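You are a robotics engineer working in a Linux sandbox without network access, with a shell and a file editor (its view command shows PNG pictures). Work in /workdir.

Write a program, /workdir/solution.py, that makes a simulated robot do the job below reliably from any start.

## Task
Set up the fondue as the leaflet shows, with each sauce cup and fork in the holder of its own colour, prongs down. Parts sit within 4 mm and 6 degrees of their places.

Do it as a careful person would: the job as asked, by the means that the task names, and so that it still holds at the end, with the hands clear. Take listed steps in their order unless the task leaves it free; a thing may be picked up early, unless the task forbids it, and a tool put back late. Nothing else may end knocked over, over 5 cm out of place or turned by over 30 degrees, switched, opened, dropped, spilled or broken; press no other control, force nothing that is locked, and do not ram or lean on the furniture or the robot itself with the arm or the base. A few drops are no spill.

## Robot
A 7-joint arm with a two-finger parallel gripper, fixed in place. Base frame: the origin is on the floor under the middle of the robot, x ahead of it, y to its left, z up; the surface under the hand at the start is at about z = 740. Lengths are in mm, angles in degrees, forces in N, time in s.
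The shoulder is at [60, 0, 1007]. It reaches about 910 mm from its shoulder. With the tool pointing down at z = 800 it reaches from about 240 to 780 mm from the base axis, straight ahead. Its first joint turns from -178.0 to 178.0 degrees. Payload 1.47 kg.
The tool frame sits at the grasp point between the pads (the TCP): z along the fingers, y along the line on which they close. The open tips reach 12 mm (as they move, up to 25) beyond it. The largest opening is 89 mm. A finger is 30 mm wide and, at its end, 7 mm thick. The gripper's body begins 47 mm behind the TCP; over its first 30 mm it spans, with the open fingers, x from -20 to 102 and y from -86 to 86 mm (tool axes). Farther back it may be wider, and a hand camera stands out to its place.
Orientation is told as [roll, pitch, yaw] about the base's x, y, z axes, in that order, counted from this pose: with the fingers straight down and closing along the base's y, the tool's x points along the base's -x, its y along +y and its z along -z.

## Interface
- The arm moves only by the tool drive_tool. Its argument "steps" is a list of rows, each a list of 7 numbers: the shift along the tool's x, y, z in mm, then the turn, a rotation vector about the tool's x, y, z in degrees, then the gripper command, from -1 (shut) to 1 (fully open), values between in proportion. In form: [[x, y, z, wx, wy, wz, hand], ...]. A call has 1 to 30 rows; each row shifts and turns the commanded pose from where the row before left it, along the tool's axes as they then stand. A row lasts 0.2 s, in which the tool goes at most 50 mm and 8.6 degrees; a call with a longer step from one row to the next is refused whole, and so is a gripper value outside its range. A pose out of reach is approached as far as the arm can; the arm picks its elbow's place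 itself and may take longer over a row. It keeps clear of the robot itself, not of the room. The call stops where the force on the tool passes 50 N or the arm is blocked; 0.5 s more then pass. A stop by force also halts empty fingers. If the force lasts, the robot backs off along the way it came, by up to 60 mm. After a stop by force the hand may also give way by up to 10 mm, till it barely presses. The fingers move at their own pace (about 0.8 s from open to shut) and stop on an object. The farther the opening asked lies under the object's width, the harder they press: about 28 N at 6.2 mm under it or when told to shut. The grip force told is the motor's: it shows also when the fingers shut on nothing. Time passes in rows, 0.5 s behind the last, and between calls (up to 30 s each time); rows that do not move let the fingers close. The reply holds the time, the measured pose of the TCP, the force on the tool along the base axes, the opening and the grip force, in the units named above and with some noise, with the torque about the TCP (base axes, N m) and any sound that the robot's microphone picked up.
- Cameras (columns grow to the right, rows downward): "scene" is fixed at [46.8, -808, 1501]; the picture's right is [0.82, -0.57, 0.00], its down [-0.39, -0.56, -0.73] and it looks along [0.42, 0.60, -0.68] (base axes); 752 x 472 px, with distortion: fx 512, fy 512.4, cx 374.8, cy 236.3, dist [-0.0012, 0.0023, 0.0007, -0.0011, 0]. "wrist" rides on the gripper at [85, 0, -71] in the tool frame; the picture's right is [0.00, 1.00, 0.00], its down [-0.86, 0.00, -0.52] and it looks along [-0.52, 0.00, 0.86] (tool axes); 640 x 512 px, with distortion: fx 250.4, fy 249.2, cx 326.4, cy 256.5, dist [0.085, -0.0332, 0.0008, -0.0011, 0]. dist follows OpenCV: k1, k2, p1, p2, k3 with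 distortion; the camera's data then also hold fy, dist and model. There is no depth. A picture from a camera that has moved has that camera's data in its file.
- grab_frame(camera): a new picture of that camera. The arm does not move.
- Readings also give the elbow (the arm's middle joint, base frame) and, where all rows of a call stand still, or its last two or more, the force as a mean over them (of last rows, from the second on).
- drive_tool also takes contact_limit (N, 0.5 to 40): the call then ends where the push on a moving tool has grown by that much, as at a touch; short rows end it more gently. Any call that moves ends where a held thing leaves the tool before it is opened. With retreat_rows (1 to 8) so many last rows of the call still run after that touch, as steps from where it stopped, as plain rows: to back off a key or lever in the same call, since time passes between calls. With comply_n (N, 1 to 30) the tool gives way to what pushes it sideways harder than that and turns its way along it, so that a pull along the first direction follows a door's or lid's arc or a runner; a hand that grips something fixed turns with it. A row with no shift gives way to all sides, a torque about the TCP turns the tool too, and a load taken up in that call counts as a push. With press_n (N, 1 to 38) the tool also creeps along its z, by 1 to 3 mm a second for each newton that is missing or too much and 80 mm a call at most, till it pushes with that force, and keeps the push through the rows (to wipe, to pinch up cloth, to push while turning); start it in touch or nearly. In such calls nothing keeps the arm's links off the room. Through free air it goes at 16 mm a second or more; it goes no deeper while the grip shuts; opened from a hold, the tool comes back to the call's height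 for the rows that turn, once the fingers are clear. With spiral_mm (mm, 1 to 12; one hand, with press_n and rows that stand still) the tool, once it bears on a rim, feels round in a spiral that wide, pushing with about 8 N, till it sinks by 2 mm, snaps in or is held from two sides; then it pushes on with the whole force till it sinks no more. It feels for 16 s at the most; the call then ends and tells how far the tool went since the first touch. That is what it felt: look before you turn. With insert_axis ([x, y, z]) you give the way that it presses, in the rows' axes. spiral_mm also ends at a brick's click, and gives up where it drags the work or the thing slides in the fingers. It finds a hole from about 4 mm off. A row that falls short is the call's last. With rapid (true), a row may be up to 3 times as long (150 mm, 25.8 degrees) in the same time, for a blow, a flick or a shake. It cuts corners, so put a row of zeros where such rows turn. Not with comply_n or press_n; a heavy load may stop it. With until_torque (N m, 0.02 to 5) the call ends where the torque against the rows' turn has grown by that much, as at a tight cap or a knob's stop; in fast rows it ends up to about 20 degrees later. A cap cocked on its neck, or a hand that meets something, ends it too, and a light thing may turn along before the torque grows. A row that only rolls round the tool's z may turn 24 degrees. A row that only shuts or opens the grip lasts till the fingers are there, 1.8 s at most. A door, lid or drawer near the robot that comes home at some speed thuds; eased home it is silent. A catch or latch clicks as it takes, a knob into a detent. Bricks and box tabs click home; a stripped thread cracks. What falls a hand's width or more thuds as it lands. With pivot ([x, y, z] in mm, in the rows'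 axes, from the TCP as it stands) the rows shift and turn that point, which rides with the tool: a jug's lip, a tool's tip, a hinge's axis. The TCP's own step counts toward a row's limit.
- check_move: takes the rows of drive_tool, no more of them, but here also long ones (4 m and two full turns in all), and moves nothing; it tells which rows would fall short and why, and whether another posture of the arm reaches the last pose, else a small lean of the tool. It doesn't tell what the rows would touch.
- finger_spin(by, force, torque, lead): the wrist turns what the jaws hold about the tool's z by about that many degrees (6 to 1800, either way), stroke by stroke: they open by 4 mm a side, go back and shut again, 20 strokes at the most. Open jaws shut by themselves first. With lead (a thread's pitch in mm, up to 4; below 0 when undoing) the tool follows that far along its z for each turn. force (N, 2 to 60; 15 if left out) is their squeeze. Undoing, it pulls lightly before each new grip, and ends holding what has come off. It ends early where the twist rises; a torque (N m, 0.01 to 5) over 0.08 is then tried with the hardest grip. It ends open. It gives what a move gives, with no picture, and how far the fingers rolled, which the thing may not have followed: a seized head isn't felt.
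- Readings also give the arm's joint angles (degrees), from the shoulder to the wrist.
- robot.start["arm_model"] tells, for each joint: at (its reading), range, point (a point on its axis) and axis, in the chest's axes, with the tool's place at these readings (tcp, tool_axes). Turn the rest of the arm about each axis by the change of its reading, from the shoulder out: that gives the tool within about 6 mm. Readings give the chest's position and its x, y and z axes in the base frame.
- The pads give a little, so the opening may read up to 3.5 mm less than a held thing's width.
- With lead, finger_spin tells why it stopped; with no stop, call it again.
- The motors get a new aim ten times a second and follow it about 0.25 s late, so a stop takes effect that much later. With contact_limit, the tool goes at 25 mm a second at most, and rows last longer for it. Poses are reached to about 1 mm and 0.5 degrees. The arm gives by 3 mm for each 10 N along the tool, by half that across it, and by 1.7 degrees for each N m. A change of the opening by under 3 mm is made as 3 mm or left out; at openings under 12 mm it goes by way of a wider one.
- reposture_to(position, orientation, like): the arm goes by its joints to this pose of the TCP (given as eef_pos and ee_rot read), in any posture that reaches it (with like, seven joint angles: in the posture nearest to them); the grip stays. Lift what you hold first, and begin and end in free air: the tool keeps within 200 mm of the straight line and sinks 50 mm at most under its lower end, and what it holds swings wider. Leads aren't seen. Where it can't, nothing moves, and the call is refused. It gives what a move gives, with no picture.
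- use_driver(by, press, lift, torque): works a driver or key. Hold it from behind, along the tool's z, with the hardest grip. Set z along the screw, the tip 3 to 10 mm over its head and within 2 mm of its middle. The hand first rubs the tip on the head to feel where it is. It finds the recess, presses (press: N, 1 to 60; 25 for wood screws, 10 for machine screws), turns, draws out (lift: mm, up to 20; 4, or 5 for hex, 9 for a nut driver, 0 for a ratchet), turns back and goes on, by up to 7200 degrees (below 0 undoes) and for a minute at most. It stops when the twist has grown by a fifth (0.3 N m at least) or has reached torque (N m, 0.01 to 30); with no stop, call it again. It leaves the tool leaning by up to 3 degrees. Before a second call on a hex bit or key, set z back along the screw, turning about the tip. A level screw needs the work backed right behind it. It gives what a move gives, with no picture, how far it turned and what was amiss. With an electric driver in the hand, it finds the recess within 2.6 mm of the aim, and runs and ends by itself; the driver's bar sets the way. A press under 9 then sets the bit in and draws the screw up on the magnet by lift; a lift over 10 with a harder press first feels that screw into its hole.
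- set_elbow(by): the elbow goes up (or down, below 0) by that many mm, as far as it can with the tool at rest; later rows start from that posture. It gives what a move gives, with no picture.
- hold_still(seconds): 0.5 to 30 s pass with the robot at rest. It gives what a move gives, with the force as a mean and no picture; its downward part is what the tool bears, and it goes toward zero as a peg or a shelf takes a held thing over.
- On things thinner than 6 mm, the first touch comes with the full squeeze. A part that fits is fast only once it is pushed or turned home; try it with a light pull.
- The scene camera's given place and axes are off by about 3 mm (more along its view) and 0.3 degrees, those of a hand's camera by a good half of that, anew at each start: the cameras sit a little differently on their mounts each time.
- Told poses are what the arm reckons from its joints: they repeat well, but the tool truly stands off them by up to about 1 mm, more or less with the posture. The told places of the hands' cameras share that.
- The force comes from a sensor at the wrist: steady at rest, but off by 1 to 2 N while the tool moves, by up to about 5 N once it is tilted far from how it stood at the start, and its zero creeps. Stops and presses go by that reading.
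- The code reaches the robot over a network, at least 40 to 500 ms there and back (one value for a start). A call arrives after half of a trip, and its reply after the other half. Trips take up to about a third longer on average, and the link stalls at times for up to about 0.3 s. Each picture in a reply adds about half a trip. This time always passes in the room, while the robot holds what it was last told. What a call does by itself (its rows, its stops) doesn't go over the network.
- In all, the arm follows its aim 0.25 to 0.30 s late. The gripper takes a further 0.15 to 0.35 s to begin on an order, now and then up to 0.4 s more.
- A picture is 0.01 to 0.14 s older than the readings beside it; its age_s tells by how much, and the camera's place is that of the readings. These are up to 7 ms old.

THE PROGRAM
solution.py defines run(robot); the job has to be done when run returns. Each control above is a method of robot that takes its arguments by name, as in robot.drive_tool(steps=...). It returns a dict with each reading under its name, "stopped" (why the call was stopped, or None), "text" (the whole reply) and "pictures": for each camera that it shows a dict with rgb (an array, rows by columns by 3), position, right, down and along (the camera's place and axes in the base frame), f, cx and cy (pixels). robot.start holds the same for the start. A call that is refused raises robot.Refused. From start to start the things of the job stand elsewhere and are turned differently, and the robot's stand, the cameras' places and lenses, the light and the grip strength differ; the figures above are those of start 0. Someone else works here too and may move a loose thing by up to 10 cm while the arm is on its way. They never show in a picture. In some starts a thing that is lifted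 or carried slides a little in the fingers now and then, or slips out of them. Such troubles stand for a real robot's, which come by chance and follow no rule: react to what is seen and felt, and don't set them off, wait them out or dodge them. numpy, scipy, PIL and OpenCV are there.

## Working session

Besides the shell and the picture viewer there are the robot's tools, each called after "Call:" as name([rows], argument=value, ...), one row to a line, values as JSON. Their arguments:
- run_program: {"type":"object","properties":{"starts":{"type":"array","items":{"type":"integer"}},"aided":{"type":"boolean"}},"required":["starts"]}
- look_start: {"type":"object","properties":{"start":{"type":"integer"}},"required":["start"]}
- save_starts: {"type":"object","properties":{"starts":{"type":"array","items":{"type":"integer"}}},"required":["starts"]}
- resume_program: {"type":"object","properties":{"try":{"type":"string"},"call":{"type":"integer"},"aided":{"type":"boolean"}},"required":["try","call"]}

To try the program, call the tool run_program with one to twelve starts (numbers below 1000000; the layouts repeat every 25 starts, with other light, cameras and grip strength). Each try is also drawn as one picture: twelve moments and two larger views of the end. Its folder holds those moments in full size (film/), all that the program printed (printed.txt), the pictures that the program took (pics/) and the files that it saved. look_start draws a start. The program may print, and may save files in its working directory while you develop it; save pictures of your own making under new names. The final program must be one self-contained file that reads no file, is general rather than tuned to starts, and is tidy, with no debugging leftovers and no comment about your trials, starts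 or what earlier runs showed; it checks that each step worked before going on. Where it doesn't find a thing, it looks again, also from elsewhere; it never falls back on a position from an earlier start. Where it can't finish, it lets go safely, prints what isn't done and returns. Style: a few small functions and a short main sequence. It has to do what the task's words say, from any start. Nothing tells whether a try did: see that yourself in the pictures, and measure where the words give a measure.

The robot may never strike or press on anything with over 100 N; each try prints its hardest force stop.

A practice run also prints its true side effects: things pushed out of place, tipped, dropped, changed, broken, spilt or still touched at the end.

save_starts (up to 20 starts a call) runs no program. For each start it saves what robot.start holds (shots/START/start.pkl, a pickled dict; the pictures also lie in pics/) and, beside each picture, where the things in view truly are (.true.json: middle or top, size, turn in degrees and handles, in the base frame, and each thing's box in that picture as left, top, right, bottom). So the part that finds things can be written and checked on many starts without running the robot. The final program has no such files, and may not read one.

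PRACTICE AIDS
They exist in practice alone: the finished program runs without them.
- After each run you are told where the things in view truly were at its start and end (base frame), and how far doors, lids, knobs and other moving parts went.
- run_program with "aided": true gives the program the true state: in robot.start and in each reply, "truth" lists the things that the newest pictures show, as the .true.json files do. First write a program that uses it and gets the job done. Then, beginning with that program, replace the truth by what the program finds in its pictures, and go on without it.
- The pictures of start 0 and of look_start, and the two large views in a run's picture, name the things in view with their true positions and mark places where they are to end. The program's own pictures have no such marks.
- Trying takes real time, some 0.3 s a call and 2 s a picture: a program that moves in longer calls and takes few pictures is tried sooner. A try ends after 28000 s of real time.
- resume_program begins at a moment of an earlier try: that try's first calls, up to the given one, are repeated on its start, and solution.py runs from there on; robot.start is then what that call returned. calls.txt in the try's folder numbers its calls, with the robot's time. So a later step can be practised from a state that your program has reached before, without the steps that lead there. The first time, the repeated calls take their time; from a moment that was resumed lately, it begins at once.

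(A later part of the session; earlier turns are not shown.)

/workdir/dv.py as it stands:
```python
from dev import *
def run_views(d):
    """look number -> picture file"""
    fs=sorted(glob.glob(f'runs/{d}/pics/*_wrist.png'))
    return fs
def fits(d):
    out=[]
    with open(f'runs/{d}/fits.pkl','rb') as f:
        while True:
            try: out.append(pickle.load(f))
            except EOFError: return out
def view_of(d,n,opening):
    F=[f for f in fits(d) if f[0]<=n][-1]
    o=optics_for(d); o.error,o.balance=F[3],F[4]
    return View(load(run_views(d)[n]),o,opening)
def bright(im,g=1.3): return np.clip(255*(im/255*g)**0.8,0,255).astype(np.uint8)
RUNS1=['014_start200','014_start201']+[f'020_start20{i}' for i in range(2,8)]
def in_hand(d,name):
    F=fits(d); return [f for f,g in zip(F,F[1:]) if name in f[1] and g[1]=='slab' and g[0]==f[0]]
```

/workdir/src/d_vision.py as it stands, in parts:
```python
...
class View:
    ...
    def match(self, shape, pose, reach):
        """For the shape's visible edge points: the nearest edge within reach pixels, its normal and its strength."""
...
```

```bash
cd /workdir && ls runs | tr '\n' ' ' | cut -c1-3000; echo; grep -h "NOTE moved" runs/0[2-4]*/log.txt 2>/dev/null | awk '{print $3,$4}' | sort | uniq -c; grep "NOTE moved" runs/04[0-2]*/log.txt | head -40; cat summ.py drops.py
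```

```text
002_start1 004_start0 005_start0 006_start0 007_start104 007_start108 008_start101 008_start103 008_start105 008_start106 008_start110 008_start111 008_start114 008_start117 008_start118 008_start119 008_start121 008_start123 009_start0 010_start0 011_start0 012_start0 013_start0 014_start200 014_start201 015_start200 016_start201 017_start201 018_start201 019_start201 020_start202 020_start203 020_start204 020_start205 020_start206 020_start207 021_start208 021_start209 022_start208 022_start209 022_start210 022_start211 023_start212 023_start213 024_start214 024_start215 025_start212 027_start212 028_start212 029_start212 030_start212 031_start212 032_start212 033_start212 034_start212 035_start212 036_start302 036_start307 036_start316 036_start322 037_start217 037_start218 037_start219 037_start220 037_start221 037_start223 038_start0 039_start224 039_start232 039_start246 039_start248 040_start224 040_start232 040_start246 040_start248 041_start226 041_start232 041_start242 041_start248 042_start407 042_start416 042_start420 042_start421 042_start423 043_start425 043_start427 043_start428 043_start430 043_start434 043_start437 

     21 blue fondue
      2 blue sauce
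      9 burner crown
      2 burner cup
      3 fondue pot
      2 fuel tin
      5 green fondue
      1 green sauce
      6 pot ring
     11 red fondue
      4 red sauce
      2 soapstone fondue
      5 splash guard
     32 yellow fondue
      1 yellow sauce
runs/042_start423/log.txt:NOTE moved blue fondue fork [457.0, -375.0, 762.0] [454.0, -376.0, 762.0]
runs/042_start423/log.txt:NOTE moved yellow fondue fork [499.0, -375.0, 762.0] [496.0, -375.0, 762.0]
import sys,glob,re
# short account of the unusual lines in the logs of a run number
for d in sorted(glob.glob(f'runs/{sys.argv[1]}_*')):
    L=open(d+'/log.txt').read().split('\n'); print('==',d); part=''
    for i,l in enumerate(L):
        if l.startswith('PART'): part=l[5:]
        s=None
        if re.match('TROUBLE|DROP|LOST|  REFUSED|NOTE',l): s=l
        elif l.startswith('  feel') and not re.search(r' 0 True',l): s=l
        elif l.startswith('  spot') and part: s=l
        elif l.startswith('   read') and ('left the' in l or 'thud' in l or 'sound' in l.lower()): s=l
        elif l.startswith('  refit') and part:
            m=re.search(r'moved \[(.*?)\] \[(.*?)\]( err \[(.*?)\])?',l); f=lambda t:max(abs(float(x)) for x in t.split())
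            if (m.group(4) and f(m.group(4))>2.9) or (f(m.group(1))>2.5 and 'fork' not in l): s=l
        elif l.startswith('END') and '[' in l:
            m=re.search(r'\[(.*?)\]',l)
            if max(abs(float(x)) for x in m.group(1).split())>(7.5 if 'fork' in l else 2.5): s=l
        if s: print(i,part[:12],'|',re.sub(' +',' ',s)[:170])
import sys,glob,re
for d in sorted(glob.glob(f'runs/{sys.argv[1]}_*')):
    print('==',d); out=''; prev=None
    for l in open(d+'/log.txt').read().split('\n'):
        l=re.sub(' +',' ',l).strip(); s=None
        if l.startswith('DROP'): m=re.match(r'DROP (.*?) (\d+) (\d+) \[(.*)\]',l); s=f'\n{m[1][:14]} {m[2]}/{m[3]} z{float(m[4].split()[2]):.0f}:'
        elif l.startswith('spot') and out: m=re.match(r'spot .*? (\d+) (\d+) (\[.*?\])( err (\[.*\]) tilt (.*))?',l); s=f' S{m[1]}{m[3]}'.replace(', ','/').replace('0.','.')+(f' e{max(abs(float(x)) for x in m[5][1:-1].split()):.0f} t{m[6]}' if m[4] else '')
        elif l.startswith('plan') and out: s=' p'+''.join(l.split()[-2:])
        elif l.startswith('TROUBLE') and 'on its way' not in l: s=' !'+' '.join(l.split()[-9:])[:22]
        elif l.startswith('feel') and out: s=f' f{float(l.split()[-1]):.0f}'
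        elif l.startswith('confirm') and out: s=' C'
        elif l.startswith(('LOST','NOTE doubt','NOTE st','NOTE unw')) and out: s=' '+l[:10]
        if s and (s not in out.split('\n')[-1] or s.startswith((' f',' C','\n'))) : out+=s
    print(out)
```

```bash
cd /workdir && cat t22.py fd.py t12.py off.py; sed -n 1,40p pics.py
```

```text
# planner on recorded finds
from fd import *
dev.log=lambda *a: print(*a[1:],end=' ') if a[0]=='  plan' else 0
def tell(b,p):
    t=time.time()
    try:
        g=choose_grip(b,p); tips=put(g,lattice([-15,15],[0],[finger_reach(12)]))
        print('lean',round(180-lean(p.pose@g)),'z',round(tips[:,2].mean()),'depth',round(float((tips[:,0]*-np.sign(g[0,3])).max()),1),f'{time.time()-t:.0f}s')
    except Trouble as e: print(e,f'{time.time()-t:.0f}s')
if __name__=='__main__':
  for d,k in [('043_start428',3),('043_start430',7),('043_start437',28)]:
    b,p,V,f=restore(d,k); p.pose=spot_pose(d,f,p.name); p.pose=p.pose@turn(z=bearing(p.pose[2,:2])); tell(b,p)
  from off import bench_at
  for lf in (1,0):
    b=bench_at('041_start226',7,[0,15,0,100,0,65,0]); p=b.parts[7]; p.pose=shift(764,-221,740)@turn(z=283)@p.shape.rests()[1]; p.pose=p.pose@turn(z=bearing(p.pose[2,:2]))
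    if not lf: b.others[0].pose=None
    tell(b,p)
  for tilt in (0,10,15,20,30,45,60):
    print(tilt,max(r for r in range(600,1000,5) if b.arm.chain.posture(shift(r,0,742)@turn(z=180)@turn(y=tilt)@shift(z=25)@DOWN) is not None),end='; ')
# replays of find from finds.pkl
from dv import *
import dev
from crops import files
def finds(d):
    out=[]
    with open(f'runs/{d}/finds.pkl','rb') as f:
        while True:
            try: out.append(pickle.load(f))
            except EOFError: return out
def restore(d,k):
    f=finds(d)[k]
    class R: start=pickle.load(open(f'shots/{int(d.split("start")[1])%25}/start.pkl','rb'))
    b=Bench(R); b.optics=optics_for(d); b.optics.error,b.optics.balance=f['error'],f['balance']
    F={}
    for x in fits(d): F.setdefault(x[1],[]).append(x[2])
    for t,(pose,berth) in zip([b.slab,*b.others,*b.parts],f['poses']):
        t.pose=pose
        if t.mount is not None: t.berth=put(F[t.name].pop(0),t.mount)
    L=[q[:3,3] for q in [x[2] for x in fits(d) if x[1]=='iron leg'][:3]]
    for t,q in zip(b.parts[7:10],L): t.berth=put(shift(*q)@turn(z=bearing(L[0]-L[2])),t.mount)
    b.arm.joints=f['joints']; b.arm.aim=b.arm.pose=b.arm.chain.forward(f['joints'])[0]; b.arm.opening=89
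    fs=files(d); V=[View(load(fs[n]),b.optics,89) for n in f['looks']]
    return b,b.parts[f['part']],V,f
def spot_pose(d,f,name): return [x for x in fits(d) if x[0]==f['looks'][-1] and x[1]==name][0][2]
def dots(v,pts,im,o,sc,col=(0,0,255)):
    for q in v.pixels(pts)[0]: cv2.circle(im,tuple(np.round((q-o)*sc).astype(int).tolist()),1,col,-1)
def show(b,p,v,pose,at,half=70,sc=3,gain=1.7,berth=False):
    im=overlay(v,[(p.shape,pose)] if pose is not None else [],(at,half),sc,gain)
    if berth: dots(v,np.vstack([q.berth for q in b.parts if q.berth is not None]),im,v.pixels(np.array(at,float))[0]-half,sc)
    return im
if __name__=='__main__':
    for d in sys.argv[1:]:
        print(d,[(k,f['part'],f['looks'][-1]) for k,f in enumerate(finds(d))])
# replays the survey on the pictures of runs
from dv import *
import dev
def files(d): return sorted(glob.glob(f'runs/{d}/pics/*_wrist.png'),key=lambda f:int(f.split('/')[-1].split('_')[0]))
class Fake:
    class Refused(Exception): pass
    def __init__(s,d):
        s.start=pickle.load(open(f'shots/{int(d.split("start")[1])%25}/start.pkl','rb')); s.fs=files(d)[1:]
def bench_of(d):
    r=Fake(d); b=Bench(r); b.optics=optics_for(d)
    def lf(bench,*a): return View(load(r.fs.pop(0)),bench.optics,89)
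    dev.look_from=lf; dev.unwind=lambda b:0
    def nofind(b,p): print('   FIND',p.name)
    dev.find=nofind
    return b
def report(d,b):
    T=truth(int(d.split('start')[1])); out=d
    for p in [b.slab]+b.parts:
        c=[t for t in T if p.name in t['name']]
        if not c or p.pose is None: continue
        m=p.middle(); t=min(c,key=lambda t:np.linalg.norm(m-t['centre'])); e=np.array(t['centre'][:2],float)
        if 'ring' in p.name: e-=polar(10.5,t['yaw']+90)
        err=np.linalg.norm(m[:2]-e); dy=0
        if p.name=='fondue pot': dy=wrap(bearing(p.pose[:3,0])-t['yaw'],180)
        if p.name=='pot ring': dy=wrap(bearing(p.pose[:3,0])-t['yaw']-90,120)
        if err>3 or abs(dy)>2.5: out+=f' | {p.name} {err:.1f} {dy:.0f}'
    print(out,flush=True)
if __name__=='__main__':
    for d in sys.argv[1:]:
        d=d.split('/')[-1]; t=time.time(); b=bench_of(d); survey(b); report(d,b)
# an offline Bench as it stood in a run
from dv import *
import dev
def bench_at(d,seated,joints):
    n=int(d.split('start')[1])
    class R: start=pickle.load(open(f'shots/{n%25}/start.pkl','rb'))
    b=Bench(R); F=fits(d); f0={}
    for f in F: f0.setdefault(f[1],[]).append(f[2])
    s=np.median(f0['slab'][1:],0); b.slab.pose=shift(*s[:2,3],740)@turn(z=bearing(s[:3,0]))
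    for t in b.others: t.pose=f0[t.name][0]
    for i,p in enumerate(b.parts):
        p.pose=f0[p.name].pop(0)
        if p.mount is not None: p.berth=put(p.pose,p.mount)
        if i<seated: p.pose=b.slab.pose@p.seat
    b.arm.joints=np.array(joints,float); b.arm.aim=b.arm.pose=b.arm.chain.forward(b.arm.joints)[0]; b.arm.opening=33
    return b
import sys,glob
from mont import mont
# pics.py RUNDIR cols scale look numbers...
fs=sorted(glob.glob(f'runs/{sys.argv[1]}/pics/*_wrist.png'),key=lambda f:int(f.split('/')[-1].split('_')[0]))
mont([fs[int(n)] for n in sys.argv[4:]],'v/a.png',int(sys.argv[2]),float(sys.argv[3]))
```

```bash
cd /workdir && grep "NOTE moved" runs/0[2-4]*/log.txt | grep -v fork | cut -c1-150; echo; grep "NOTE moved" runs/0[2-4]*/log.txt | grep fork | awk -F'[][]' '{split($2,a,", ");split($4,b,", "); d=sqrt((a[1]-b[1])^2+(a[2]-b[2])^2+(a[3]-b[3])^2); if(d>9) print $0, d}' | cut -c1-160; cat runs/042_start407/printed.txt | head; ls runs/042_start407
```

```text
runs/024_start214/log.txt:NOTE moved burner crown [486.0, -42.0, 789.0] [489.0, -44.0, 792.0]
runs/024_start214/log.txt:NOTE moved burner crown [489.0, -44.0, 792.0] [488.0, -43.0, 789.0]
runs/024_start214/log.txt:NOTE moved burner crown [490.0, -42.0, 789.0] [489.0, -44.0, 791.0]
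runs/024_start214/log.txt:NOTE moved burner crown [489.0, -44.0, 791.0] [491.0, -43.0, 794.0]
runs/024_start215/log.txt:NOTE moved red sauce cup [349.0, -420.0, 758.0] [346.0, -423.0, 758.0]
runs/024_start215/log.txt:NOTE moved splash guard [557.0, 326.0, 756.0] [557.0, 329.0, 756.0]
runs/024_start215/log.txt:NOTE moved burner crown [486.0, -93.0, 789.0] [487.0, -90.0, 789.0]
runs/024_start215/log.txt:NOTE moved red sauce cup [408.0, -14.0, 776.0] [410.0, -12.0, 778.0]
runs/024_start215/log.txt:NOTE moved pot ring [499.0, -93.0, 842.0] [496.0, -92.0, 842.0]
runs/031_start212/log.txt:NOTE moved pot ring [521.0, -44.0, 857.0] [521.0, -40.0, 857.0]
runs/031_start212/log.txt:NOTE moved fondue pot [509.0, -44.0, 896.0] [510.0, -39.0, 896.0]
runs/031_start212/log.txt:NOTE moved splash guard [508.0, -44.0, 944.0] [510.0, -39.0, 944.0]
runs/031_start212/log.txt:NOTE moved splash guard [510.0, -39.0, 944.0] [510.0, -36.0, 945.0]
runs/034_start212/log.txt:NOTE moved burner crown [511.0, -43.0, 789.0] [508.0, -43.0, 789.0]
runs/043_start430/log.txt:NOTE moved soapstone fondue slab [525.0, -89.0, 784.0] [584.0, -98.0, 790.0]
runs/043_start430/log.txt:NOTE moved burner cup [525.0, -89.0, 767.0] [583.0, -98.0, 773.0]
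runs/043_start430/log.txt:NOTE moved fuel tin [525.0, -89.0, 778.0] [584.0, -97.0, 784.0]
runs/043_start430/log.txt:NOTE moved burner crown [524.0, -89.0, 789.0] [584.0, -98.0, 795.0]
runs/043_start430/log.txt:NOTE moved green sauce cup [600.0, -172.0, 776.0] [750.0, -187.0, 758.0]
runs/043_start430/log.txt:NOTE moved red sauce cup [450.0, -7.0, 776.0] [628.0, -63.0, 781.0]
runs/043_start430/log.txt:NOTE moved blue sauce cup [606.0, -14.0, 776.0] [659.0, -17.0, 780.0]
runs/043_start430/log.txt:NOTE moved yellow sauce cup [442.0, -165.0, 776.0] [723.0, -235.0, 768.0]
runs/043_start430/log.txt:NOTE moved soapstone fondue slab [584.0, -98.0, 790.0] [582.0, -97.0, 784.0]
runs/043_start430/log.txt:NOTE moved burner cup [583.0, -98.0, 773.0] [582.0, -97.0, 767.0]
runs/043_start430/log.txt:NOTE moved fuel tin [584.0, -97.0, 784.0] [583.0, -97.0, 778.0]
runs/043_start430/log.txt:NOTE moved burner crown [584.0, -98.0, 795.0] [582.0, -97.0, 789.0]
runs/043_start430/log.txt:NOTE moved red sauce cup [628.0, -63.0, 781.0] [627.0, -63.0, 776.0]
runs/043_start430/log.txt:NOTE moved blue sauce cup [659.0, -17.0, 780.0] [658.0, -16.0, 776.0]
runs/043_start434/log.txt:NOTE moved pot ring [401.0, 475.0, 748.0] [398.0, 475.0, 748.0]
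runs/043_start437/log.txt:NOTE moved burner crown [512.0, -45.0, 789.0] [514.0, -43.0, 789.0]
runs/043_start437/log.txt:NOTE moved pot ring [522.0, -45.0, 858.0] [525.0, -44.0, 857.0]
runs/043_start437/log.txt:NOTE moved fondue pot [510.0, -45.0, 897.0] [516.0, -44.0, 896.0]
runs/043_start437/log.txt:NOTE moved splash guard [511.0, -45.0, 945.0] [517.0, -44.0, 944.0]
runs/043_start437/log.txt:NOTE moved pot ring [522.0, -45.0, 857.0] [522.0, -48.0, 858.0]
runs/043_start437/log.txt:NOTE moved splash guard [514.0, -45.0, 944.0] [513.0, -48.0, 945.0]
runs/043_start437/log.txt:NOTE moved pot ring [522.0, -48.0, 858.0] [522.0, -45.0, 858.0]
runs/043_start437/log.txt:NOTE moved fondue pot [513.0, -47.0, 897.0] [512.0, -44.0, 897.0]

runs/024_start214/log.txt:NOTE moved yellow fondue fork [459.0, -266.0, 754.0] [453.0, -253.0, 747.0] 15.9374
runs/028_start212/log.txt:NOTE moved yellow fondue fork [490.0, -167.0, 868.0] [480.0, -165.0, 868.0] 10.198
runs/028_start212/log.txt:NOTE moved yellow fondue fork [480.0, -165.0, 868.0] [490.0, -169.0, 868.0] 10.7703
runs/028_start212/log.txt:NOTE moved green fondue fork [628.0, -84.0, 868.0] [637.0, -82.0, 868.0] 9.21954
runs/028_start212/log.txt:NOTE moved green fondue fork [637.0, -82.0, 868.0] [627.0, -79.0, 868.0] 10.4403
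runs/029_start212/log.txt:NOTE moved blue fondue fork [439.0, -381.0, 762.0] [635.0, -18.0, 955.0] 455.449
runs/029_start212/log.txt:NOTE moved blue fondue fork [635.0, -18.0, 955.0] [630.0, -17.0, 868.0] 87.1493
runs/029_start212/log.txt:NOTE moved yellow fondue fork [480.0, -375.0, 762.0] [484.0, -167.0, 955.0] 283.776
runs/029_start212/log.txt:NOTE moved yellow fondue fork [484.0, -167.0, 955.0] [488.0, -169.0, 868.0] 87.1149
runs/030_start212/log.txt:NOTE moved blue fondue fork [439.0, -381.0, 762.0] [635.0, -16.0, 954.0] 456.623
runs/030_start212/log.txt:NOTE moved blue fondue fork [635.0, -16.0, 954.0] [632.0, -16.0, 868.0] 86.0523
runs/030_start212/log.txt:NOTE moved yellow fondue fork [480.0, -375.0, 762.0] [484.0, -167.0, 955.0] 283.776
runs/030_start212/log.txt:NOTE moved yellow fondue fork [484.0, -167.0, 955.0] [485.0, -166.0, 868.0] 87.0115
runs/030_start212/log.txt:NOTE moved red fondue fork [521.0, -370.0, 762.0] [494.0, 81.0, 955.0] 491.303
runs/030_start212/log.txt:NOTE moved red fondue fork [494.0, 81.0, 955.0] [495.0, 81.0, 868.0] 87.0057
runs/031_start212/log.txt:NOTE moved blue fondue fork [439.0, -381.0, 762.0] [635.0, -16.0, 954.0] 456.623
runs/031_start212/log.txt:NOTE moved blue fondue fork [635.0, -16.0, 954.0] [634.0, -17.0, 868.0] 86.0116
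runs/031_start212/log.txt:NOTE moved yellow fondue fork [480.0, -375.0, 762.0] [487.0, -167.0, 956.0] 284.515
runs/031_start212/log.txt:NOTE moved yellow fondue fork [487.0, -167.0, 956.0] [484.0, -166.0, 868.0] 88.0568
runs/031_start212/log.txt:NOTE moved red fondue fork [521.0, -370.0, 762.0] [494.0, 80.0, 956.0] 490.78
runs/031_start212/log.txt:NOTE moved red fondue fork [494.0, 80.0, 956.0] [493.0, 83.0, 868.0] 88.0568
runs/031_start212/log.txt:NOTE moved green fondue fork [565.0, -365.0, 762.0] [632.0, -82.0, 955.0] 349.037
The fondue is set up.
calls.txt
film
film.png
fits.pkl
log.txt
pics
printed.txt
solution.py
```

```bash
cd /workdir && grep -n -E "NOTE moved|^PART|DROP|TROUBLE|  plan|stand|END" runs/043_start437/log.txt | awk '/fork/{f=1} f' | cut -c1-170 | awk '!/stand/ || (++n%6==0)' | head -90
```

```text
1379:PART blue fondue fork
1380:  plan blue fondue fork 4.07 [0]
1402:DROP blue fondue fork 35 42 [ 647.1  -28.8 1014.3] 0.0
1403:TROUBLE the arm was stopped on its way
1404:PART blue fondue fork
1436:  plan blue fondue fork 10.56 [46]
1455:  stand 1369.3 ('fon', 510.0, -45.0, 0) ('spl', 511.0, -45.0, 0)
1485:TROUBLE the blue fondue fork is not in the fingers
1486:PART blue fondue fork
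1520:  plan blue fondue fork 4.75 [1]
1527:  stand 1432.6 ('fon', 510.0, -45.0, 0) ('spl', 511.0, -45.0, 0)
1542:NOTE moved pot ring [522.0, -45.0, 858.0] [525.0, -44.0, 857.0]
1543:NOTE moved fondue pot [510.0, -45.0, 897.0] [516.0, -44.0, 896.0]
1544:NOTE moved splash guard [511.0, -45.0, 945.0] [517.0, -44.0, 944.0]
1586:PART yellow fondue fork
1587:  plan yellow fondue fork 3.98 [0]
1596:  stand 1485.5 ('fon', 515.0, -44.0, 0) ('spl', 516.0, -44.0, 0) ('blu', 634.0, -18.0, 0)
1607:DROP yellow fondue fork 2 40 [ 488.5 -419.6  812.8] 0.0
1608:TROUBLE the arm was stopped on its way
1609:PART yellow fondue fork
1635:  plan yellow fondue fork 5.16 [1]
1667:  stand 1545.9 ('fon', 514.0, -44.0, 0) ('spl', 515.0, -44.0, 0) ('blu', 634.0, -17.0, 0) ('yel', 487.0, -167.0, 1)
1712:PART red fondue fork
1713:  plan red fondue fork 4.15 [0]
1737:DROP red fondue fork 34 37 [ 487.5   96.1 1011.8] 0.0
1738:TROUBLE the arm was stopped on its way
1739:PART red fondue fork
1753:  stand 1617.6 ('fon', 512.0, -44.0, 0) ('spl', 513.0, -45.0, 0) ('blu', 634.0, -17.0, 0) ('yel', 486.0, -167.0, 0)
1769:TROUBLE there is no room to grip the red fondue fork
1770:PART red fondue fork
1791:  plan red fondue fork 11.38 [29]
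1798:  stand 1664.4 ('fon', 512.0, -44.0, 0) ('spl', 513.0, -45.0, 0) ('blu', 634.0, -17.0, 0) ('yel', 486.0, -167.0, 0)
1807:TROUBLE the red fondue fork is not in the fingers
1808:PART red fondue fork
1834:TROUBLE there is no room to grip the red fondue fork
1835:PART red fondue fork
1854:  stand 1713.9 ('fon', 513.0, -45.0, 0) ('spl', 514.0, -45.0, 0) ('blu', 633.0, -19.0, 1) ('yel', 486.0, -167.0, 0)
1856:  plan red fondue fork 10.95 [11]
1874:NOTE moved pot ring [522.0, -45.0, 857.0] [522.0, -48.0, 858.0]
1875:NOTE moved splash guard [514.0, -45.0, 944.0] [513.0, -48.0, 945.0]
1898:NOTE moved pot ring [522.0, -48.0, 858.0] [522.0, -45.0, 858.0]
1899:NOTE moved fondue pot [513.0, -47.0, 897.0] [512.0, -44.0, 897.0]
1905:TROUBLE the red fondue fork is not in the fingers
1906:PART red fondue fork
1928:  stand 1780.3 ('fon', 512.0, -44.0, 0) ('spl', 513.0, -45.0, 0) ('blu', 633.0, -19.0, 1) ('yel', 485.0, -167.0, 0)
1936:  plan red fondue fork 9.35 [9]
1986:  stand 1834.0 ('fon', 512.0, -44.0, 0) ('spl', 513.0, -45.0, 0) ('blu', 633.0, -19.0, 1) ('yel', 485.0, -167.0, 0)
2043:  stand 1874.8 ('fon', 512.0, -44.0, 0) ('spl', 511.0, -44.0, 0) ('blu', 633.0, -19.0, 1) ('yel', 485.0, -167.0, 0)
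2047:PART red fondue fork
2072:  plan red fondue fork 4.91 [0]
2107:  stand 1931.4 ('fon', 512.0, -44.0, 0) ('spl', 511.0, -44.0, 0) ('blu', 633.0, -19.0, 1) ('yel', 485.0, -167.0, 0)
2123:PART green fondue fork
2124:  plan green fondue fork 4.21 [1]
2135:  plan green fondue fork 5.37 [1]
2157:DROP green fondue fork 41 44 [ 631.9  -94.8 1007. ] 0.0
2158:TROUBLE the arm was stopped on its way
2159:PART green fondue fork
2174:NOTE moved blue fondue fork [633.0, -19.0, 868.0] [633.0, -10.0, 868.0]
2180:  stand 1986.5 ('fon', 512.0, -44.0, 0) ('spl', 511.0, -44.0, 0) ('blu', 633.0, -10.0, 4) ('yel', 485.0, -167.0, 0)
2188:  plan green fondue fork 9.7 [46]
2238:  stand 2041.6 ('fon', 512.0, -44.0, 0) ('spl', 511.0, -44.0, 0) ('blu', 633.0, -10.0, 4) ('yel', 485.0, -167.0, 0)
2269:END burner cup [0.5 0.2 0.2] tilt 0 yaw -103
2270:END fuel tin [ 1.5  0.2 -0.2] tilt 0 yaw 31
2271:END burner crown [ 2.5  1.2 -0. ] tilt 0 yaw 65
2272:END yellow sauce cup [ 0.8 -0.2 -0. ] tilt 0 yaw -133
2273:END blue sauce cup [ 0.2  0.7 -0. ] tilt 0 yaw 31
2274:END red sauce cup [ 0.  -0.1 -0. ] tilt 0 yaw -27
2275:END green sauce cup [ 0.9  0.6 -0. ] tilt 0 yaw -6
2276:END iron leg [-0.5  1.6  0.5] tilt 1 yaw 76
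2277:END iron leg [-0.1 -0.2 -0.5] tilt 0 yaw 173
2278:END iron leg [ 0.   0.3 -0.5] tilt 0 yaw 135
2279:END pot ring [-1.   0.6  0.3] tilt 0 yaw -90
2280:END fondue pot [ 0.5  0.2 -1. ] tilt 0 yaw -90
2281:END splash guard [-0.5  0.2 -0. ] tilt 0 yaw 93
2282:END blue fondue fork [-1.4  6.1 -0. ] tilt 4 yaw 169
2283:END yellow fondue fork [-0.1  0.4 -0. ] tilt 0 yaw 75
2284:END red fondue fork 
2285:END green fondue fork 
```

```bash
cd /workdir && sed -n 1518,1560p runs/043_start437/log.txt | cut -c1-190; sed -n 1856,1906p runs/043_start437/log.txt | cut -c1-190
```

```text
  stand 1419.5 ('fon', 510.0, -45.0, 0) ('spl', 511.0, -45.0, 0)
  spot blue fondue fork 3 170 [0.09, 0.12, 0.11, 0.11, 0.1, 0.54, 0.0] err [0.6 0.  0.7] tilt 102.8/102
  plan blue fondue fork 4.75 [1]
   read 1428.3 [ 585.1  -35.  1060.4] [0.2, -0.4, -0.5] 33.2 [  1.   5.   1.  98. -15.  73.  78.]  
  predict [-6. 50.  7. 64. -6. 80.  1.]
  route 17 top 1060.59 [681.5 -19.5 875.5] [681.8  -1.6 182.2   0.  -12.8]
   read 1432.6 [681.2 -19.6 875.1] [0.8, -0.5, -0.8] 33.2 [-6. 48.  7. 60. -6. 85.  0.]  
   off 17 [-0.3 -0.1 -0.4] [-0.2  0.   0.1]
  look 162
  stand 1432.6 ('fon', 510.0, -45.0, 0) ('spl', 511.0, -45.0, 0)
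  refit blue fondue fork 0.39 moved [ 0.1 -1.2 -0.1] [-0.   0.   0.4] err [ 0.7 -0.4  0.6] tilt 102.8/102
   read 1434.0 [681.2 -19.8 874.8] [0.6, -0.3, -0.4] 33.2 [-6. 48.  7. 59. -6. 86. -0.]  
   off 1 [-0.4 -0.2 -0.5] [0.2 0.3 0.1]
   read 1436.2 [680.8 -18.8 835.3] [0.6, -0.5, -0.6] 33.2 [-6. 50.  7. 64. -6. 80.  0.]  
   off 8 [-0.8  0.8 -0.5] [-0.2  0.   0.1]
   read 1437.7 [681.6 -19.3 836.1] [0.2, -0.5, -0.7] 11.6 [-6. 50.  7. 64. -6. 80.  0.]  
  predict [ 48.  62. -38.  76. -47.  94. 125.]
  route 43 top 1006.57 [ 635.2   -1.9 1005.9] [635.2  -0.2  87.9   0.1  90.1]
   read 1445.1 [665.8  47.9 856.9] [1.1, -0.8, -1.1] 11.6 [ 30.  33. -21.  96. -19.  51.  96.]  
   off 30 [0.5 0.1 1.7] [ 0.2 -0.2 -0. ]
   read 1448.4 [ 635.4   -1.6 1007.5] [1.3, -1.1, -0.4] 11.6 [ 50.  53. -40.  78. -51.  96. 118.]  
   off 13 [0.2 0.3 1.6] [0.3 0.  0.2]
  look 163
  stand 1448.4 ('fon', 516.0, -44.0, 0) ('spl', 517.0, -44.0, 0) ('blu', 634.0, -27.0, 13)
NOTE moved pot ring [522.0, -45.0, 858.0] [525.0, -44.0, 857.0]
NOTE moved fondue pot [510.0, -45.0, 897.0] [516.0, -44.0, 896.0]
NOTE moved splash guard [511.0, -45.0, 945.0] [517.0, -44.0, 944.0]
  refit blue fondue fork 0.21 moved [ -0.7 -23.9   0.7] [-8.3  0.3 -0. ] err [ 0.8  3.1 -1.3] tilt 8.1/13
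  refit blue fondue fork 0.28 moved [ -0.  -12.7   2.1] [-5.2  0.2  0. ] err [ 1.2  0.3 -1. ] tilt 13.3/13
  refit blue fondue fork 0.29 moved [-0.1 -0.4  0.6] [-0.3  0.  -0. ] err [ 1.1  0.5 -0.6] tilt 13.6/13
  refit slab 0.02 moved [ 0.7  0.  -0.1] [ 0.   0.  -0.1] err [ 1.2 -0.2 -0.1] tilt 0.0/0
   read 1450.6 [ 634.8   -2.7 1007.3] [1.0, -1.1, -0.3] 11.6 [ 48.  46. -38.  79. -45.  92. 116.]  
   off 2 [0.3 0.5 0.4] [ 0.3 -0.3 -0.1]
   read 1457.3 [634.5  -3.2 918.9] [0.7, -0.8, 2.7] 11.6 [ 46.  53. -35.  80. -42.  88. 123.]  
   off 30 [-0.  -0.1  1.7] [-0.3  0.1 -0.1]
   read 1458.4 [634.6  -3.3 918.9] [1.1, -0.8, 0.3] 11.6 [ 46.  53. -35.  80. -42.  88. 123.] stopped in row 2: the force on the tool changed by as much as was aske 
   off 3 [ 0.1 -0.1 10.7] [-0.3  0.1 -0.1]
  feel blue fondue fork 0 True -0.29
   read 1459.7 [634.6  -3.3 918.9] [1.4, -0.9, -0.3] 17.2 [ 46.  53. -35.  80. -42.  88. 123.]  
   read 1461.8 [634.6  -3.3 918.9] [1.3, -1.0, -0.4] 17.2 [ 46.  53. -35.  80. -42.  88. 123.]  
  look 164
  stand 1461.8 ('fon', 516.0, -44.0, 0) ('spl', 517.0, -44.0, 0) ('blu', 634.0, -9.0, 5)
  refit blue fondue fork 0.21 moved [ 0.2  0.1 -0.1] [-4.2 -0.   0. ] err [ 0.5  0.6 -0.6] tilt 4.5/5
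  plan red fondue fork 10.95 [11]
   read 1724.2 [728.7  24.4 955.1] [0.5, -0.5, -0.3] 33.2 [ 18.  39. -18.  68.  -3.  70.  72.]  
  predict [ 21.  39. -13. 101. -35.  37.  19.]
  route 19 top 955.01 [675.8  34.3 817.9] [676.6   2.9 196.6  29.6   4.3]
   read 1728.8 [674.9  34.  818. ] [0.4, -0.8, -0.7] 33.2 [ 21.  34. -12. 101. -34.  42.  16.]  
   off 19 [-0.9 -0.3  0.1] [-0.3  0.1 -0. ]
  look 193
  stand 1728.8 ('fon', 513.0, -45.0, 0) ('spl', 514.0, -45.0, 0) ('blu', 633.0, -19.0, 1) ('yel', 486.0, -167.0, 0)
  refit red fondue fork 0.29 moved [-0.1 -0.4  0.2] [-0.  -0.   0.3] 
   read 1730.2 [675.7  35.3 818.3] [0.5, -0.8, -0.7] 33.2 [ 21.  34. -12. 101. -34.  41.  16.]  
   off 1 [0.3 0.5 0.3] [ 0.2 -0.3  0. ]
   read 1732.7 [674.5  34.5 774.4] [0.4, -0.8, -0.6] 33.2 [ 21.  39. -13. 101. -36.  37.  19.]  
   off 9 [-0.9 -0.3 -0.3] [-0.3  0.1  0. ]
   read 1734.1 [674.6  34.5 774.6] [0.4, -1.0, -0.7] 11.6 [ 21.  39. -13. 101. -36.  37.  19.]  
   read 1736.6 [675.4  35.7 981.3] [-0.7, 1.8, -1.8] 13.6 [ 21.  22. -10.  92. -28.  61.   4.]  
   off 9 [0.5 1.1 1.5] [ 0.5  0.1 -0.5]
  look 194
  stand 1736.6 ('fon', 513.0, -47.0, 1) ('spl', 513.0, -48.0, 1) ('blu', 633.0, -19.0, 1) ('yel', 486.0, -167.0, 0)
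NOTE moved pot ring [522.0, -45.0, 857.0] [522.0, -48.0, 858.0]
NOTE moved splash guard [514.0, -45.0, 944.0] [513.0, -48.0, 945.0]
  refit red fondue fork 0.06 moved [336.3  93.5 -40.5] [ -5.4  89.6 156. ] 
  predict [ 72.  42. -26. 121. -67.  98. 154.]
  route 35 top 1000.16 [483.4 101.1 998.7] [493.9  11.8 105.8   0.  104.9]
   read 1744.2 [503.  115.4 960.3] [0.6, -1.5, -0.8] 11.6 [ 73.  19. -28. 127. -71.  87. 136.]  
   off 30 [-0.4 -1.6  0.1] [-0.1  0.1  0. ]
   read 1745.9 [483.3  99.9 998.7] [1.0, -1.5, -0.7] 11.6 [ 76.  27. -29. 126. -73. 103. 146.]  
   off 5 [-0.1 -1.2 -0. ] [-0.4 -0.   0.1]
  look 195
  stand 1745.9 ('fon', 513.0, -47.0, 1) ('spl', 513.0, -47.0, 1) ('blu', 633.0, -19.0, 1) ('yel', 486.0, -167.0, 0)
  refit red fondue fork 0.22 moved [  5.9 -10.2  -3.9] [-3.1 -1.6  0. ] 
  refit red fondue fork 0.22 moved [ 2.2 -3.9  0.2] [-1.5 -0.9  0. ] 
  refit red fondue fork 0.23 moved [ 1.5 -2.8  0.5] [-1.2 -0.7 -0. ] 
  refit slab 0.0 moved [-0.   1.7 -0.3] [0.  0.  0.1] err [ 0.5  1.4 -0.3] tilt 0.0/0
   read 1747.9 [482.2 101.3 998.2] [1.3, -1.8, -0.2] 11.6 [ 75.  22. -29. 126. -72. 100. 144.]  
   off 1 [-0.2 -0.9 -0.5] [ 0.  -0.   0.3]
   read 1754.8 [482.9 100.4 913. ] [1.1, -2.1, 0.4] 11.6 [ 73.  36. -27. 123. -66.  94. 152.] stopped in row 30: the force on the tool changed by as much as was ask 
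   off 30 [ 0.5 -1.7  3.2] [-0.3  0.1 -0.4]
  feel red fondue fork 0 True -1.89
   read 1756.0 [482.1 101.  913.3] [1.0, -1.7, -0.2] 16.8 [ 73.  36. -27. 123. -66.  94. 152.]  
   read 1758.2 [482.1 101.  913.3] [1.0, -1.6, -0.2] 16.8 [ 73.  36. -27. 123. -66.  94. 152.]  
  look 196
  stand 1758.2 ('fon', 512.0, -44.0, 0) ('spl', 513.0, -45.0, 0) ('blu', 633.0, -19.0, 1) ('yel', 486.0, -167.0, 0)
NOTE moved pot ring [522.0, -48.0, 858.0] [522.0, -45.0, 858.0]
NOTE moved fondue pot [513.0, -47.0, 897.0] [512.0, -44.0, 897.0]
  refit red fondue fork 0.18 moved [-0.1 -0.1 -0.1] [-0.4 -1.4  0. ] 
  sway 3.37 3.68 5.5
   read 1759.6 [481.  103.3 912.5] [0.8, -1.5, -0.1] 16.8 [ 74.  37. -27. 123. -66.  94. 152.]  
   off 1 [-0.7  0.6 -0.1] [0.4 0.1 0.4]
   read 1761.1 [481.1 103.3 912.5] [1.2, -1.6, -0.2] 0.0 [ 74.  37. -27. 123. -66.  94. 152.]  
TROUBLE the red fondue fork is not in the fingers
PART red fondue fork
```

```bash
cd /workdir && for f in runs/0[1-4]*/log.txt; do awk -v f=$f '/^PART/{p=$0; n=0} /^  plan/{n=1} /^  refit/{ if(n==1){ if ($0 !~ /slab/) { s=$0; sub(/ moved.*/,"",s); k=split(s,a," "); if (a[k]<0.1) print f, p, "|", substr($0,1,120)} ; n=0}} /TROUBLE the fingers met/{print f,$0}' $f; done 2>/dev/null | grep -v 043_ | cut -c1-190 | head -50
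```

```text
runs/014_start200/log.txt PART red sauce cup |   refit red sauce cup 0.0 moved [ 0.5  0.  -0. ] [0. 0. 0.] err [ 4.6 95.8 -0. ] tilt 0.0/0
runs/020_start206/log.txt PART burner cup |   refit burner cup -0.01 moved [-3.3 -2.7  0.2] [0. 0. 0.] err [ 27.3 -56.8  -0. ] tilt 0.0/0
runs/020_start207/log.txt TROUBLE the fingers met something beside the yellow fondue fork
runs/021_start209/log.txt TROUBLE the fingers met something beside the red fondue fork
runs/021_start209/log.txt TROUBLE the fingers met something beside the green fondue fork
runs/021_start209/log.txt TROUBLE the fingers met something beside the green fondue fork
runs/021_start209/log.txt TROUBLE the fingers met something beside the green fondue fork
runs/021_start209/log.txt TROUBLE the fingers met something beside the green fondue fork
runs/022_start208/log.txt PART iron leg |   refit iron leg 0.08 moved [-0.9 -0.6 -0. ] [0. 0. 0.] err [-0.1  0.2  0.5] tilt 0.0/0
runs/022_start209/log.txt PART iron leg |   refit iron leg 0.09 moved [-0.4 -0.1 -0.2] [ 0.  0. -0.] err [0.  1.2 0.3] tilt 0.0/0
runs/022_start209/log.txt PART green fondue fork |   refit green fondue fork 0.0 moved [ 1.5  0.9 -0.2] [-0.   0.  -0.5] 
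runs/023_start212/log.txt PART blue sauce cup |   refit blue sauce cup -0.0 moved [-3.7  3.4  0.3] [0. 0. 0.] err [-13.1  75.4   0.3] tilt 0.0/0
runs/024_start214/log.txt PART green sauce cup |   refit green sauce cup 0.05 moved [-0.8 -5.4 -0.1] [0. 0. 0.] err [ 0.4 -6.5 -9.1] tilt 0.0/39
runs/024_start214/log.txt PART green sauce cup |   refit green sauce cup 0.04 moved [-1.2  0.2  0.3] [0. 0. 0.] err [-0.2 -2.4 -8.7] tilt 0.0/39
runs/034_start212/log.txt TROUBLE the fingers met something beside the green fondue fork
runs/034_start212/log.txt TROUBLE the fingers met something beside the green fondue fork
runs/034_start212/log.txt TROUBLE the fingers met something beside the green fondue fork
runs/034_start212/log.txt TROUBLE the fingers met something beside the green fondue fork
runs/039_start232/log.txt PART fuel tin |   refit fuel tin -0.01 moved [-3.8 -0.2  0.1] [0. 0. 0.] err [-59.1  -2.2   0.3] tilt 0.0/0
runs/039_start246/log.txt PART burner crown |   refit burner crown -0.01 moved [-1.4 -1.6  0.3] [ 0.  0. -0.] err [-24.2  53.5   0.8] tilt 0.0/0
runs/040_start246/log.txt PART fuel tin |   refit fuel tin -0.01 moved [ 1.1  1.5 -0.1] [0. 0. 0.] err [22.6 54.7  0.1] tilt 0.0/0
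runs/040_start248/log.txt PART yellow fondue fork |   refit yellow fondue fork 0.01 moved [-1.1 -1.5  0.4] [ 0.  -0.   0.5] err [ -0.6   2.  138.6] tilt 175.4/1
runs/040_start248/log.txt PART yellow fondue fork |   refit yellow fondue fork 0.01 moved [-3.6 -1.5  0.4] [ 0.  -0.   0.9] err [ -2.3   0.8 137.9] tilt 178.9/1
runs/040_start248/log.txt PART yellow fondue fork |   refit yellow fondue fork 0.01 moved [-1.1  0.6 -0.2] [-0.   0.   0.3] err [  0.3   3.2 135.9] tilt 178.6/1
runs/040_start248/log.txt PART yellow fondue fork |   refit yellow fondue fork 0.01 moved [ 0.2  1.8 -0.6] [ 0.  -0.   0.1] err [  1.5   4.3 136. ] tilt 178.9/1
runs/040_start248/log.txt PART yellow fondue fork |   refit yellow fondue fork 0.0 moved [ 1.2 -1.3  0.3] [-0.   0.   0.8] err [  2.6   0.7 136.5] tilt 179.3/1
runs/040_start248/log.txt PART yellow fondue fork |   refit yellow fondue fork 0.02 moved [-0.6  0.7 -0.8] [-0.  -0.  -0.9] err [  1.8   2.9 135. ] tilt 178.3/1
runs/040_start248/log.txt PART yellow fondue fork |   refit yellow fondue fork -0.0 moved [  -6.2   -5.3 -356.2] [ -72.1 -164.9    4.7] err [-0.5  2.  -0.5] tilt 1.5/1
runs/040_start248/log.txt PART yellow fondue fork |   refit yellow fondue fork 0.0 moved [ 1.2 -0.1 -0.8] [ 0.  -0.   0.1] err [  3.    2.5 134.1] tilt 178.3/1
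runs/040_start248/log.txt PART yellow fondue fork |   refit yellow fondue fork 0.02 moved [ 4.4 -2.8 -0.1] [ 0.  -0.   0.1] err [  6.1  -0.4 134.7] tilt 178.7/1
runs/040_start248/log.txt PART yellow fondue fork |   refit yellow fondue fork 0.01 moved [-2.9 -0.3 -0.4] [-0.   0.  -0.1] err [ -1.3   2.2 135.4] tilt 178.6/1
runs/040_start248/log.txt PART yellow fondue fork |   refit yellow fondue fork 0.01 moved [ 0.7 -1.  -0.4] [-0.   0.   0.1] err [  2.3   1.5 135. ] tilt 178.7/1
runs/040_start248/log.txt PART yellow fondue fork |   refit yellow fondue fork 0.01 moved [ 2.  -0.9 -0.5] [ 0.   0.  -0.3] err [  3.7   1.7 135.9] tilt 178.5/1
runs/040_start248/log.txt PART yellow fondue fork |   refit yellow fondue fork 0.0 moved [  -2.9   -7.  -355.1] [-170.6  -57.4    3.5] err [1.3 1.  0.6] tilt 1.6/1
runs/040_start248/log.txt PART yellow fondue fork |   refit yellow fondue fork 0.0 moved [  -7.1   -8.1 -355.7] [-178.7  -20.8    4. ] err [-0.3 -2.8  0.3] tilt 1.5/1
runs/040_start248/log.txt PART yellow fondue fork |   refit yellow fondue fork 0.0 moved [ 3.9 -1.4 -0.1] [ 0.   0.  -0.9] err [  5.    0.3 135.4] tilt 179.5/1
runs/040_start248/log.txt PART yellow fondue fork |   refit yellow fondue fork 0.0 moved [  -3.4   -1.4 -355.3] [166.8  67.6  -2.2] err [0.3 2.  0.5] tilt 0.7/1
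runs/040_start248/log.txt PART yellow fondue fork |   refit yellow fondue fork 0.0 moved [  -1.6   -3.7 -355.4] [-179.1  -17.5    1.5] err [1.4 0.1 0.8] tilt 0.7/1
runs/040_start248/log.txt PART yellow fondue fork |   refit yellow fondue fork 0.01 moved [ 3.1 -0.4 -0. ] [-0.  -0.   0.8] err [  4.8   1.6 135.6] tilt 178.9/1
runs/040_start248/log.txt PART yellow fondue fork |   refit yellow fondue fork 0.0 moved [  -1.1    0.5 -355.7] [-154.8  -91.8    3.4] err [3.6 5.8 0.2] tilt 1.1/1
runs/040_start248/log.txt PART yellow fondue fork |   refit yellow fondue fork 0.01 moved [-3.7  0.3 -0.3] [-0.  -0.  -0.4] err [ -2.4   2.8 135.6] tilt 178.9/1
runs/040_start248/log.txt PART yellow fondue fork |   refit yellow fondue fork 0.01 moved [-2.1 -2.5  0.4] [ 0.  -0.   0.3] err [ -0.9  -0.1 136.2] tilt 178.8/1
runs/040_start248/log.txt PART yellow fondue fork |   refit yellow fondue fork 0.0 moved [  -4.5   -1.  -355.8] [127.5 127.   -3.3] err [-1.1  4.8  0.3] tilt 1.1/1
runs/040_start248/log.txt PART yellow fondue fork |   refit yellow fondue fork 0.0 moved [-2.   0.   0.1] [-0.  -0.   0.1] err [ -0.4   2.7 135.7] tilt 178.8/1
runs/040_start248/log.txt PART yellow fondue fork |   refit yellow fondue fork 0.04 moved [ 1.5 11.4  0.2] [ 0.   0.  -0.4] err [  3.8  13.7 136.6] tilt 178.5/1
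runs/040_start248/log.txt PART yellow fondue fork |   refit yellow fondue fork 0.01 moved [ 0.6  0.1 -0.7] [-0.  -0.  -0.7] err [  2.1   2.5 134.3] tilt 178.7/1
runs/040_start248/log.txt PART yellow fondue fork |   refit yellow fondue fork 0.01 moved [-0.5  0.8 -1.3] [-0.   0.  -0.2] err [  1.    3.2 134.5] tilt 178.7/1
runs/040_start248/log.txt PART yellow fondue fork |   refit yellow fondue fork 0.0 moved [  -8.1    0.3 -355.2] [-25.3 178.2  -1.3] err [-4.   4.2  1.1] tilt 0.9/1
runs/040_start248/log.txt PART yellow fondue fork |   refit yellow fondue fork 0.02 moved [-5.8 -0.7 -0.2] [ 0.  -0.  -1.3] err [ -4.3   1.7 135.8] tilt 178.7/1
runs/040_start248/log.txt PART yellow fondue fork |   refit yellow fondue fork 0.0 moved [   3.3   -6.1 -356. ] [ -92.8 -154.2    2.5] err [ 7.  -1.8 -0.5] tilt 0.8/1
```

```bash
cd /workdir && cat runs/04[0-3]*/log.txt | awk '/^PART/{p=$NF} /^  refit slab/{print p,$3}' | python3 -c "
import sys,collections,numpy as np
D=collections.defaultdict(list)
for l in sys.stdin:
    a,b=l.split(); D[a].append(float(b))
for k,v in D.items(): print(k,len(v),np.percentile(v,[0,3,10,50,90]).round(2))
"; cat runs/04[0-3]*/log.txt | awk '/^PART/{p=$NF} /^  refit/{l=$0} /^  confirm/{sub(/ moved.*/,"",l); n=split(l,a," "); print p,a[n]}' | python3 -c "
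import sys,collections,numpy as np
D=collections.defaultdict(list)
for l in sys.stdin:
    a,b=l.split(); D[a].append(float(b))
for k,v in D.items(): print('confirm',k,len(v),np.percentile(v,[0,3,10,50,90]).round(2))
"; grep -h "NOTE doubt" runs/04[0-3]*/log.txt | sort | uniq -c
```

```text
cup 92 [0.06 0.08 0.09 0.16 0.26]
tin 17 [0.23 0.24 0.26 0.27 0.28]
crown 18 [0.24 0.25 0.27 0.28 0.31]
leg 56 [-0.01 -0.01 -0.01  0.15  0.2 ]
ring 11 [0.13 0.13 0.13 0.16 0.18]
pot 11 [0.08 0.08 0.08 0.11 0.13]
guard 13 [0.03 0.05 0.08 0.1  0.15]
fork 48 [0.   0.   0.01 0.05 0.13]
confirm cup 83 [0.19 0.22 0.25 0.33 0.38]
confirm tin 17 [0.36 0.36 0.37 0.4  0.44]
confirm crown 17 [0.26 0.33 0.41 0.44 0.47]
confirm leg 41 [0.   0.13 0.18 0.26 0.38]
confirm ring 11 [0.13 0.13 0.13 0.18 0.22]
confirm pot 11 [0.34 0.34 0.35 0.36 0.38]
confirm guard 11 [0.26 0.26 0.27 0.29 0.39]
confirm fork 43 [0.21 0.26 0.28 0.34 0.38]
      1 NOTE doubt burner cup
      2 NOTE doubt iron leg
      1 NOTE doubt pot ring
      2 NOTE doubt red fondue fork
      1 NOTE doubt yellow fondue fork
```

```bash
cd /workdir && grep -h "^END" runs/04[0-3]*/log.txt runs/039*/log.txt | grep '\[' | python3 -c "
import sys,collections,re,numpy as np
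D=collections.defaultdict(list)
for l in sys.stdin:
    m=re.match(r'END (.*) \[(.*)\] tilt (\S+)',l); v=np.array(m[2].split(),float)
    D[m[1].split()[-1] if 'burner' not in m[1] else m[1]].append(round(np.hypot(*v[:2]),1))
for k,v in D.items(): print(k,len(v),np.sort(v)[np.linspace(0,len(v)-1,min(len(v),14)).astype(int)])
"; cat bal.py stand.py | head -40
```

```text
burner cup 19 [ 0.1  0.1  0.2  0.3  0.4  0.5  0.7  0.9  0.9  1.   1.   1.1  1.3 58.2]
tin 19 [1.000e-01 1.000e-01 2.000e-01 4.000e-01 4.000e-01 7.000e-01 9.000e-01
 1.000e+00 1.100e+00 1.100e+00 1.300e+00 1.500e+00 5.920e+01 3.359e+02]
burner crown 19 [2.000e-01 2.000e-01 3.000e-01 5.000e-01 6.000e-01 6.000e-01 9.000e-01
 9.000e-01 1.000e+00 1.000e+00 1.100e+00 2.800e+00 5.820e+01 4.155e+02]
cup 76 [1.000e-01 2.000e-01 4.000e-01 5.000e-01 6.000e-01 7.000e-01 7.000e-01
 8.000e-01 1.000e+00 1.100e+00 1.300e+00 2.270e+02 4.108e+02 6.083e+02]
leg 57 [1.000e-01 2.000e-01 4.000e-01 4.000e-01 7.000e-01 9.000e-01 1.100e+00
 1.300e+00 1.700e+00 2.450e+01 1.125e+02 1.217e+02 2.667e+02 3.615e+02]
ring 19 [2.000e-01 4.000e-01 4.000e-01 6.000e-01 9.000e-01 1.000e+00 1.200e+00
 1.500e+00 4.534e+02 4.731e+02 4.780e+02 4.864e+02 4.965e+02 5.010e+02]
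pot 19 [  0.5   0.6   1.    1.1   1.1   1.5   1.9   2.3 267.7 271.  272.8 279.9
 280.9 301.7]
guard 19 [4.000e-01 5.000e-01 1.000e+00 1.100e+00 1.100e+00 1.500e+00 1.600e+00
 1.900e+00 3.904e+02 4.394e+02 4.650e+02 5.104e+02 5.168e+02 5.382e+02]
fork 38 [3.000e-01 9.000e-01 1.100e+00 1.600e+00 2.400e+00 2.800e+00 3.800e+00
 4.100e+00 1.659e+02 1.835e+02 2.040e+02 3.656e+02 3.838e+02 4.173e+02]
import sys,glob,re
for d in sorted(glob.glob(f'runs/{sys.argv[1]}_*')):
    out=d; part=''
    for l in open(d+'/log.txt').read().split('\n'):
        l=re.sub(' +',' ',l).strip(); w=l.split()
        if l.startswith('PART'): part=l
        if 'fork' not in part: continue
        if l.startswith('PART'): out+='\n'+w[1][:3]
        elif l.startswith('plan'): out+=' g'+w[-1]
        elif l.startswith('feel') and w[-3]!='0': out+=' f'
        elif l.startswith('sway'): out+=(' (%.0f,%.1f)' if float(w[3])<10 else '[%.0f,%.1f]')%tuple(map(float,w[1:3]))
        elif l.startswith('confirm'): m=re.search(r'\] (\S+) TRUE ?(.*?)( yaw.*)?$',l); out+=f' => {float(m[1]):.1f} {m[2]}'
        elif l.startswith(('TROUBLE','NOTE')): out+=' !'+l[:50]
        elif l.startswith('END') and 'fork' in l: out+=('\n' if 'blue' in l else ' ')+' '.join(w[4:-2])
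    print(out)
import sys,glob,re,ast
for d in sorted(glob.glob(f'runs/{sys.argv[1]}_*')):
    out=d+': '; t0=None; lastt=-99; rows=[]
    for l in open(d+'/log.txt'):
        if l.startswith('  stand'):
            w=l.split(None,2); 
            if len(w)<3: continue
            T=ast.literal_eval('['+w[2].replace(') (','),(')+']'); p=[x for x in T if x[0]=='fon']
            if p and (not rows or rows[-1][1]!=p[0][1:3]): rows.append((float(w[1]),p[0][1:3]))
            lastt=float(w[1]); lastT=T
    print(out,' '.join(f'{t:.0f}:({p[0]-rows[0][1][0]:.0f},{p[1]-rows[0][1][1]:.0f})' for t,p in rows),f'end {lastt:.0f}',[(x[0],x[3]) for x in lastT[2:]] if rows else '')
```

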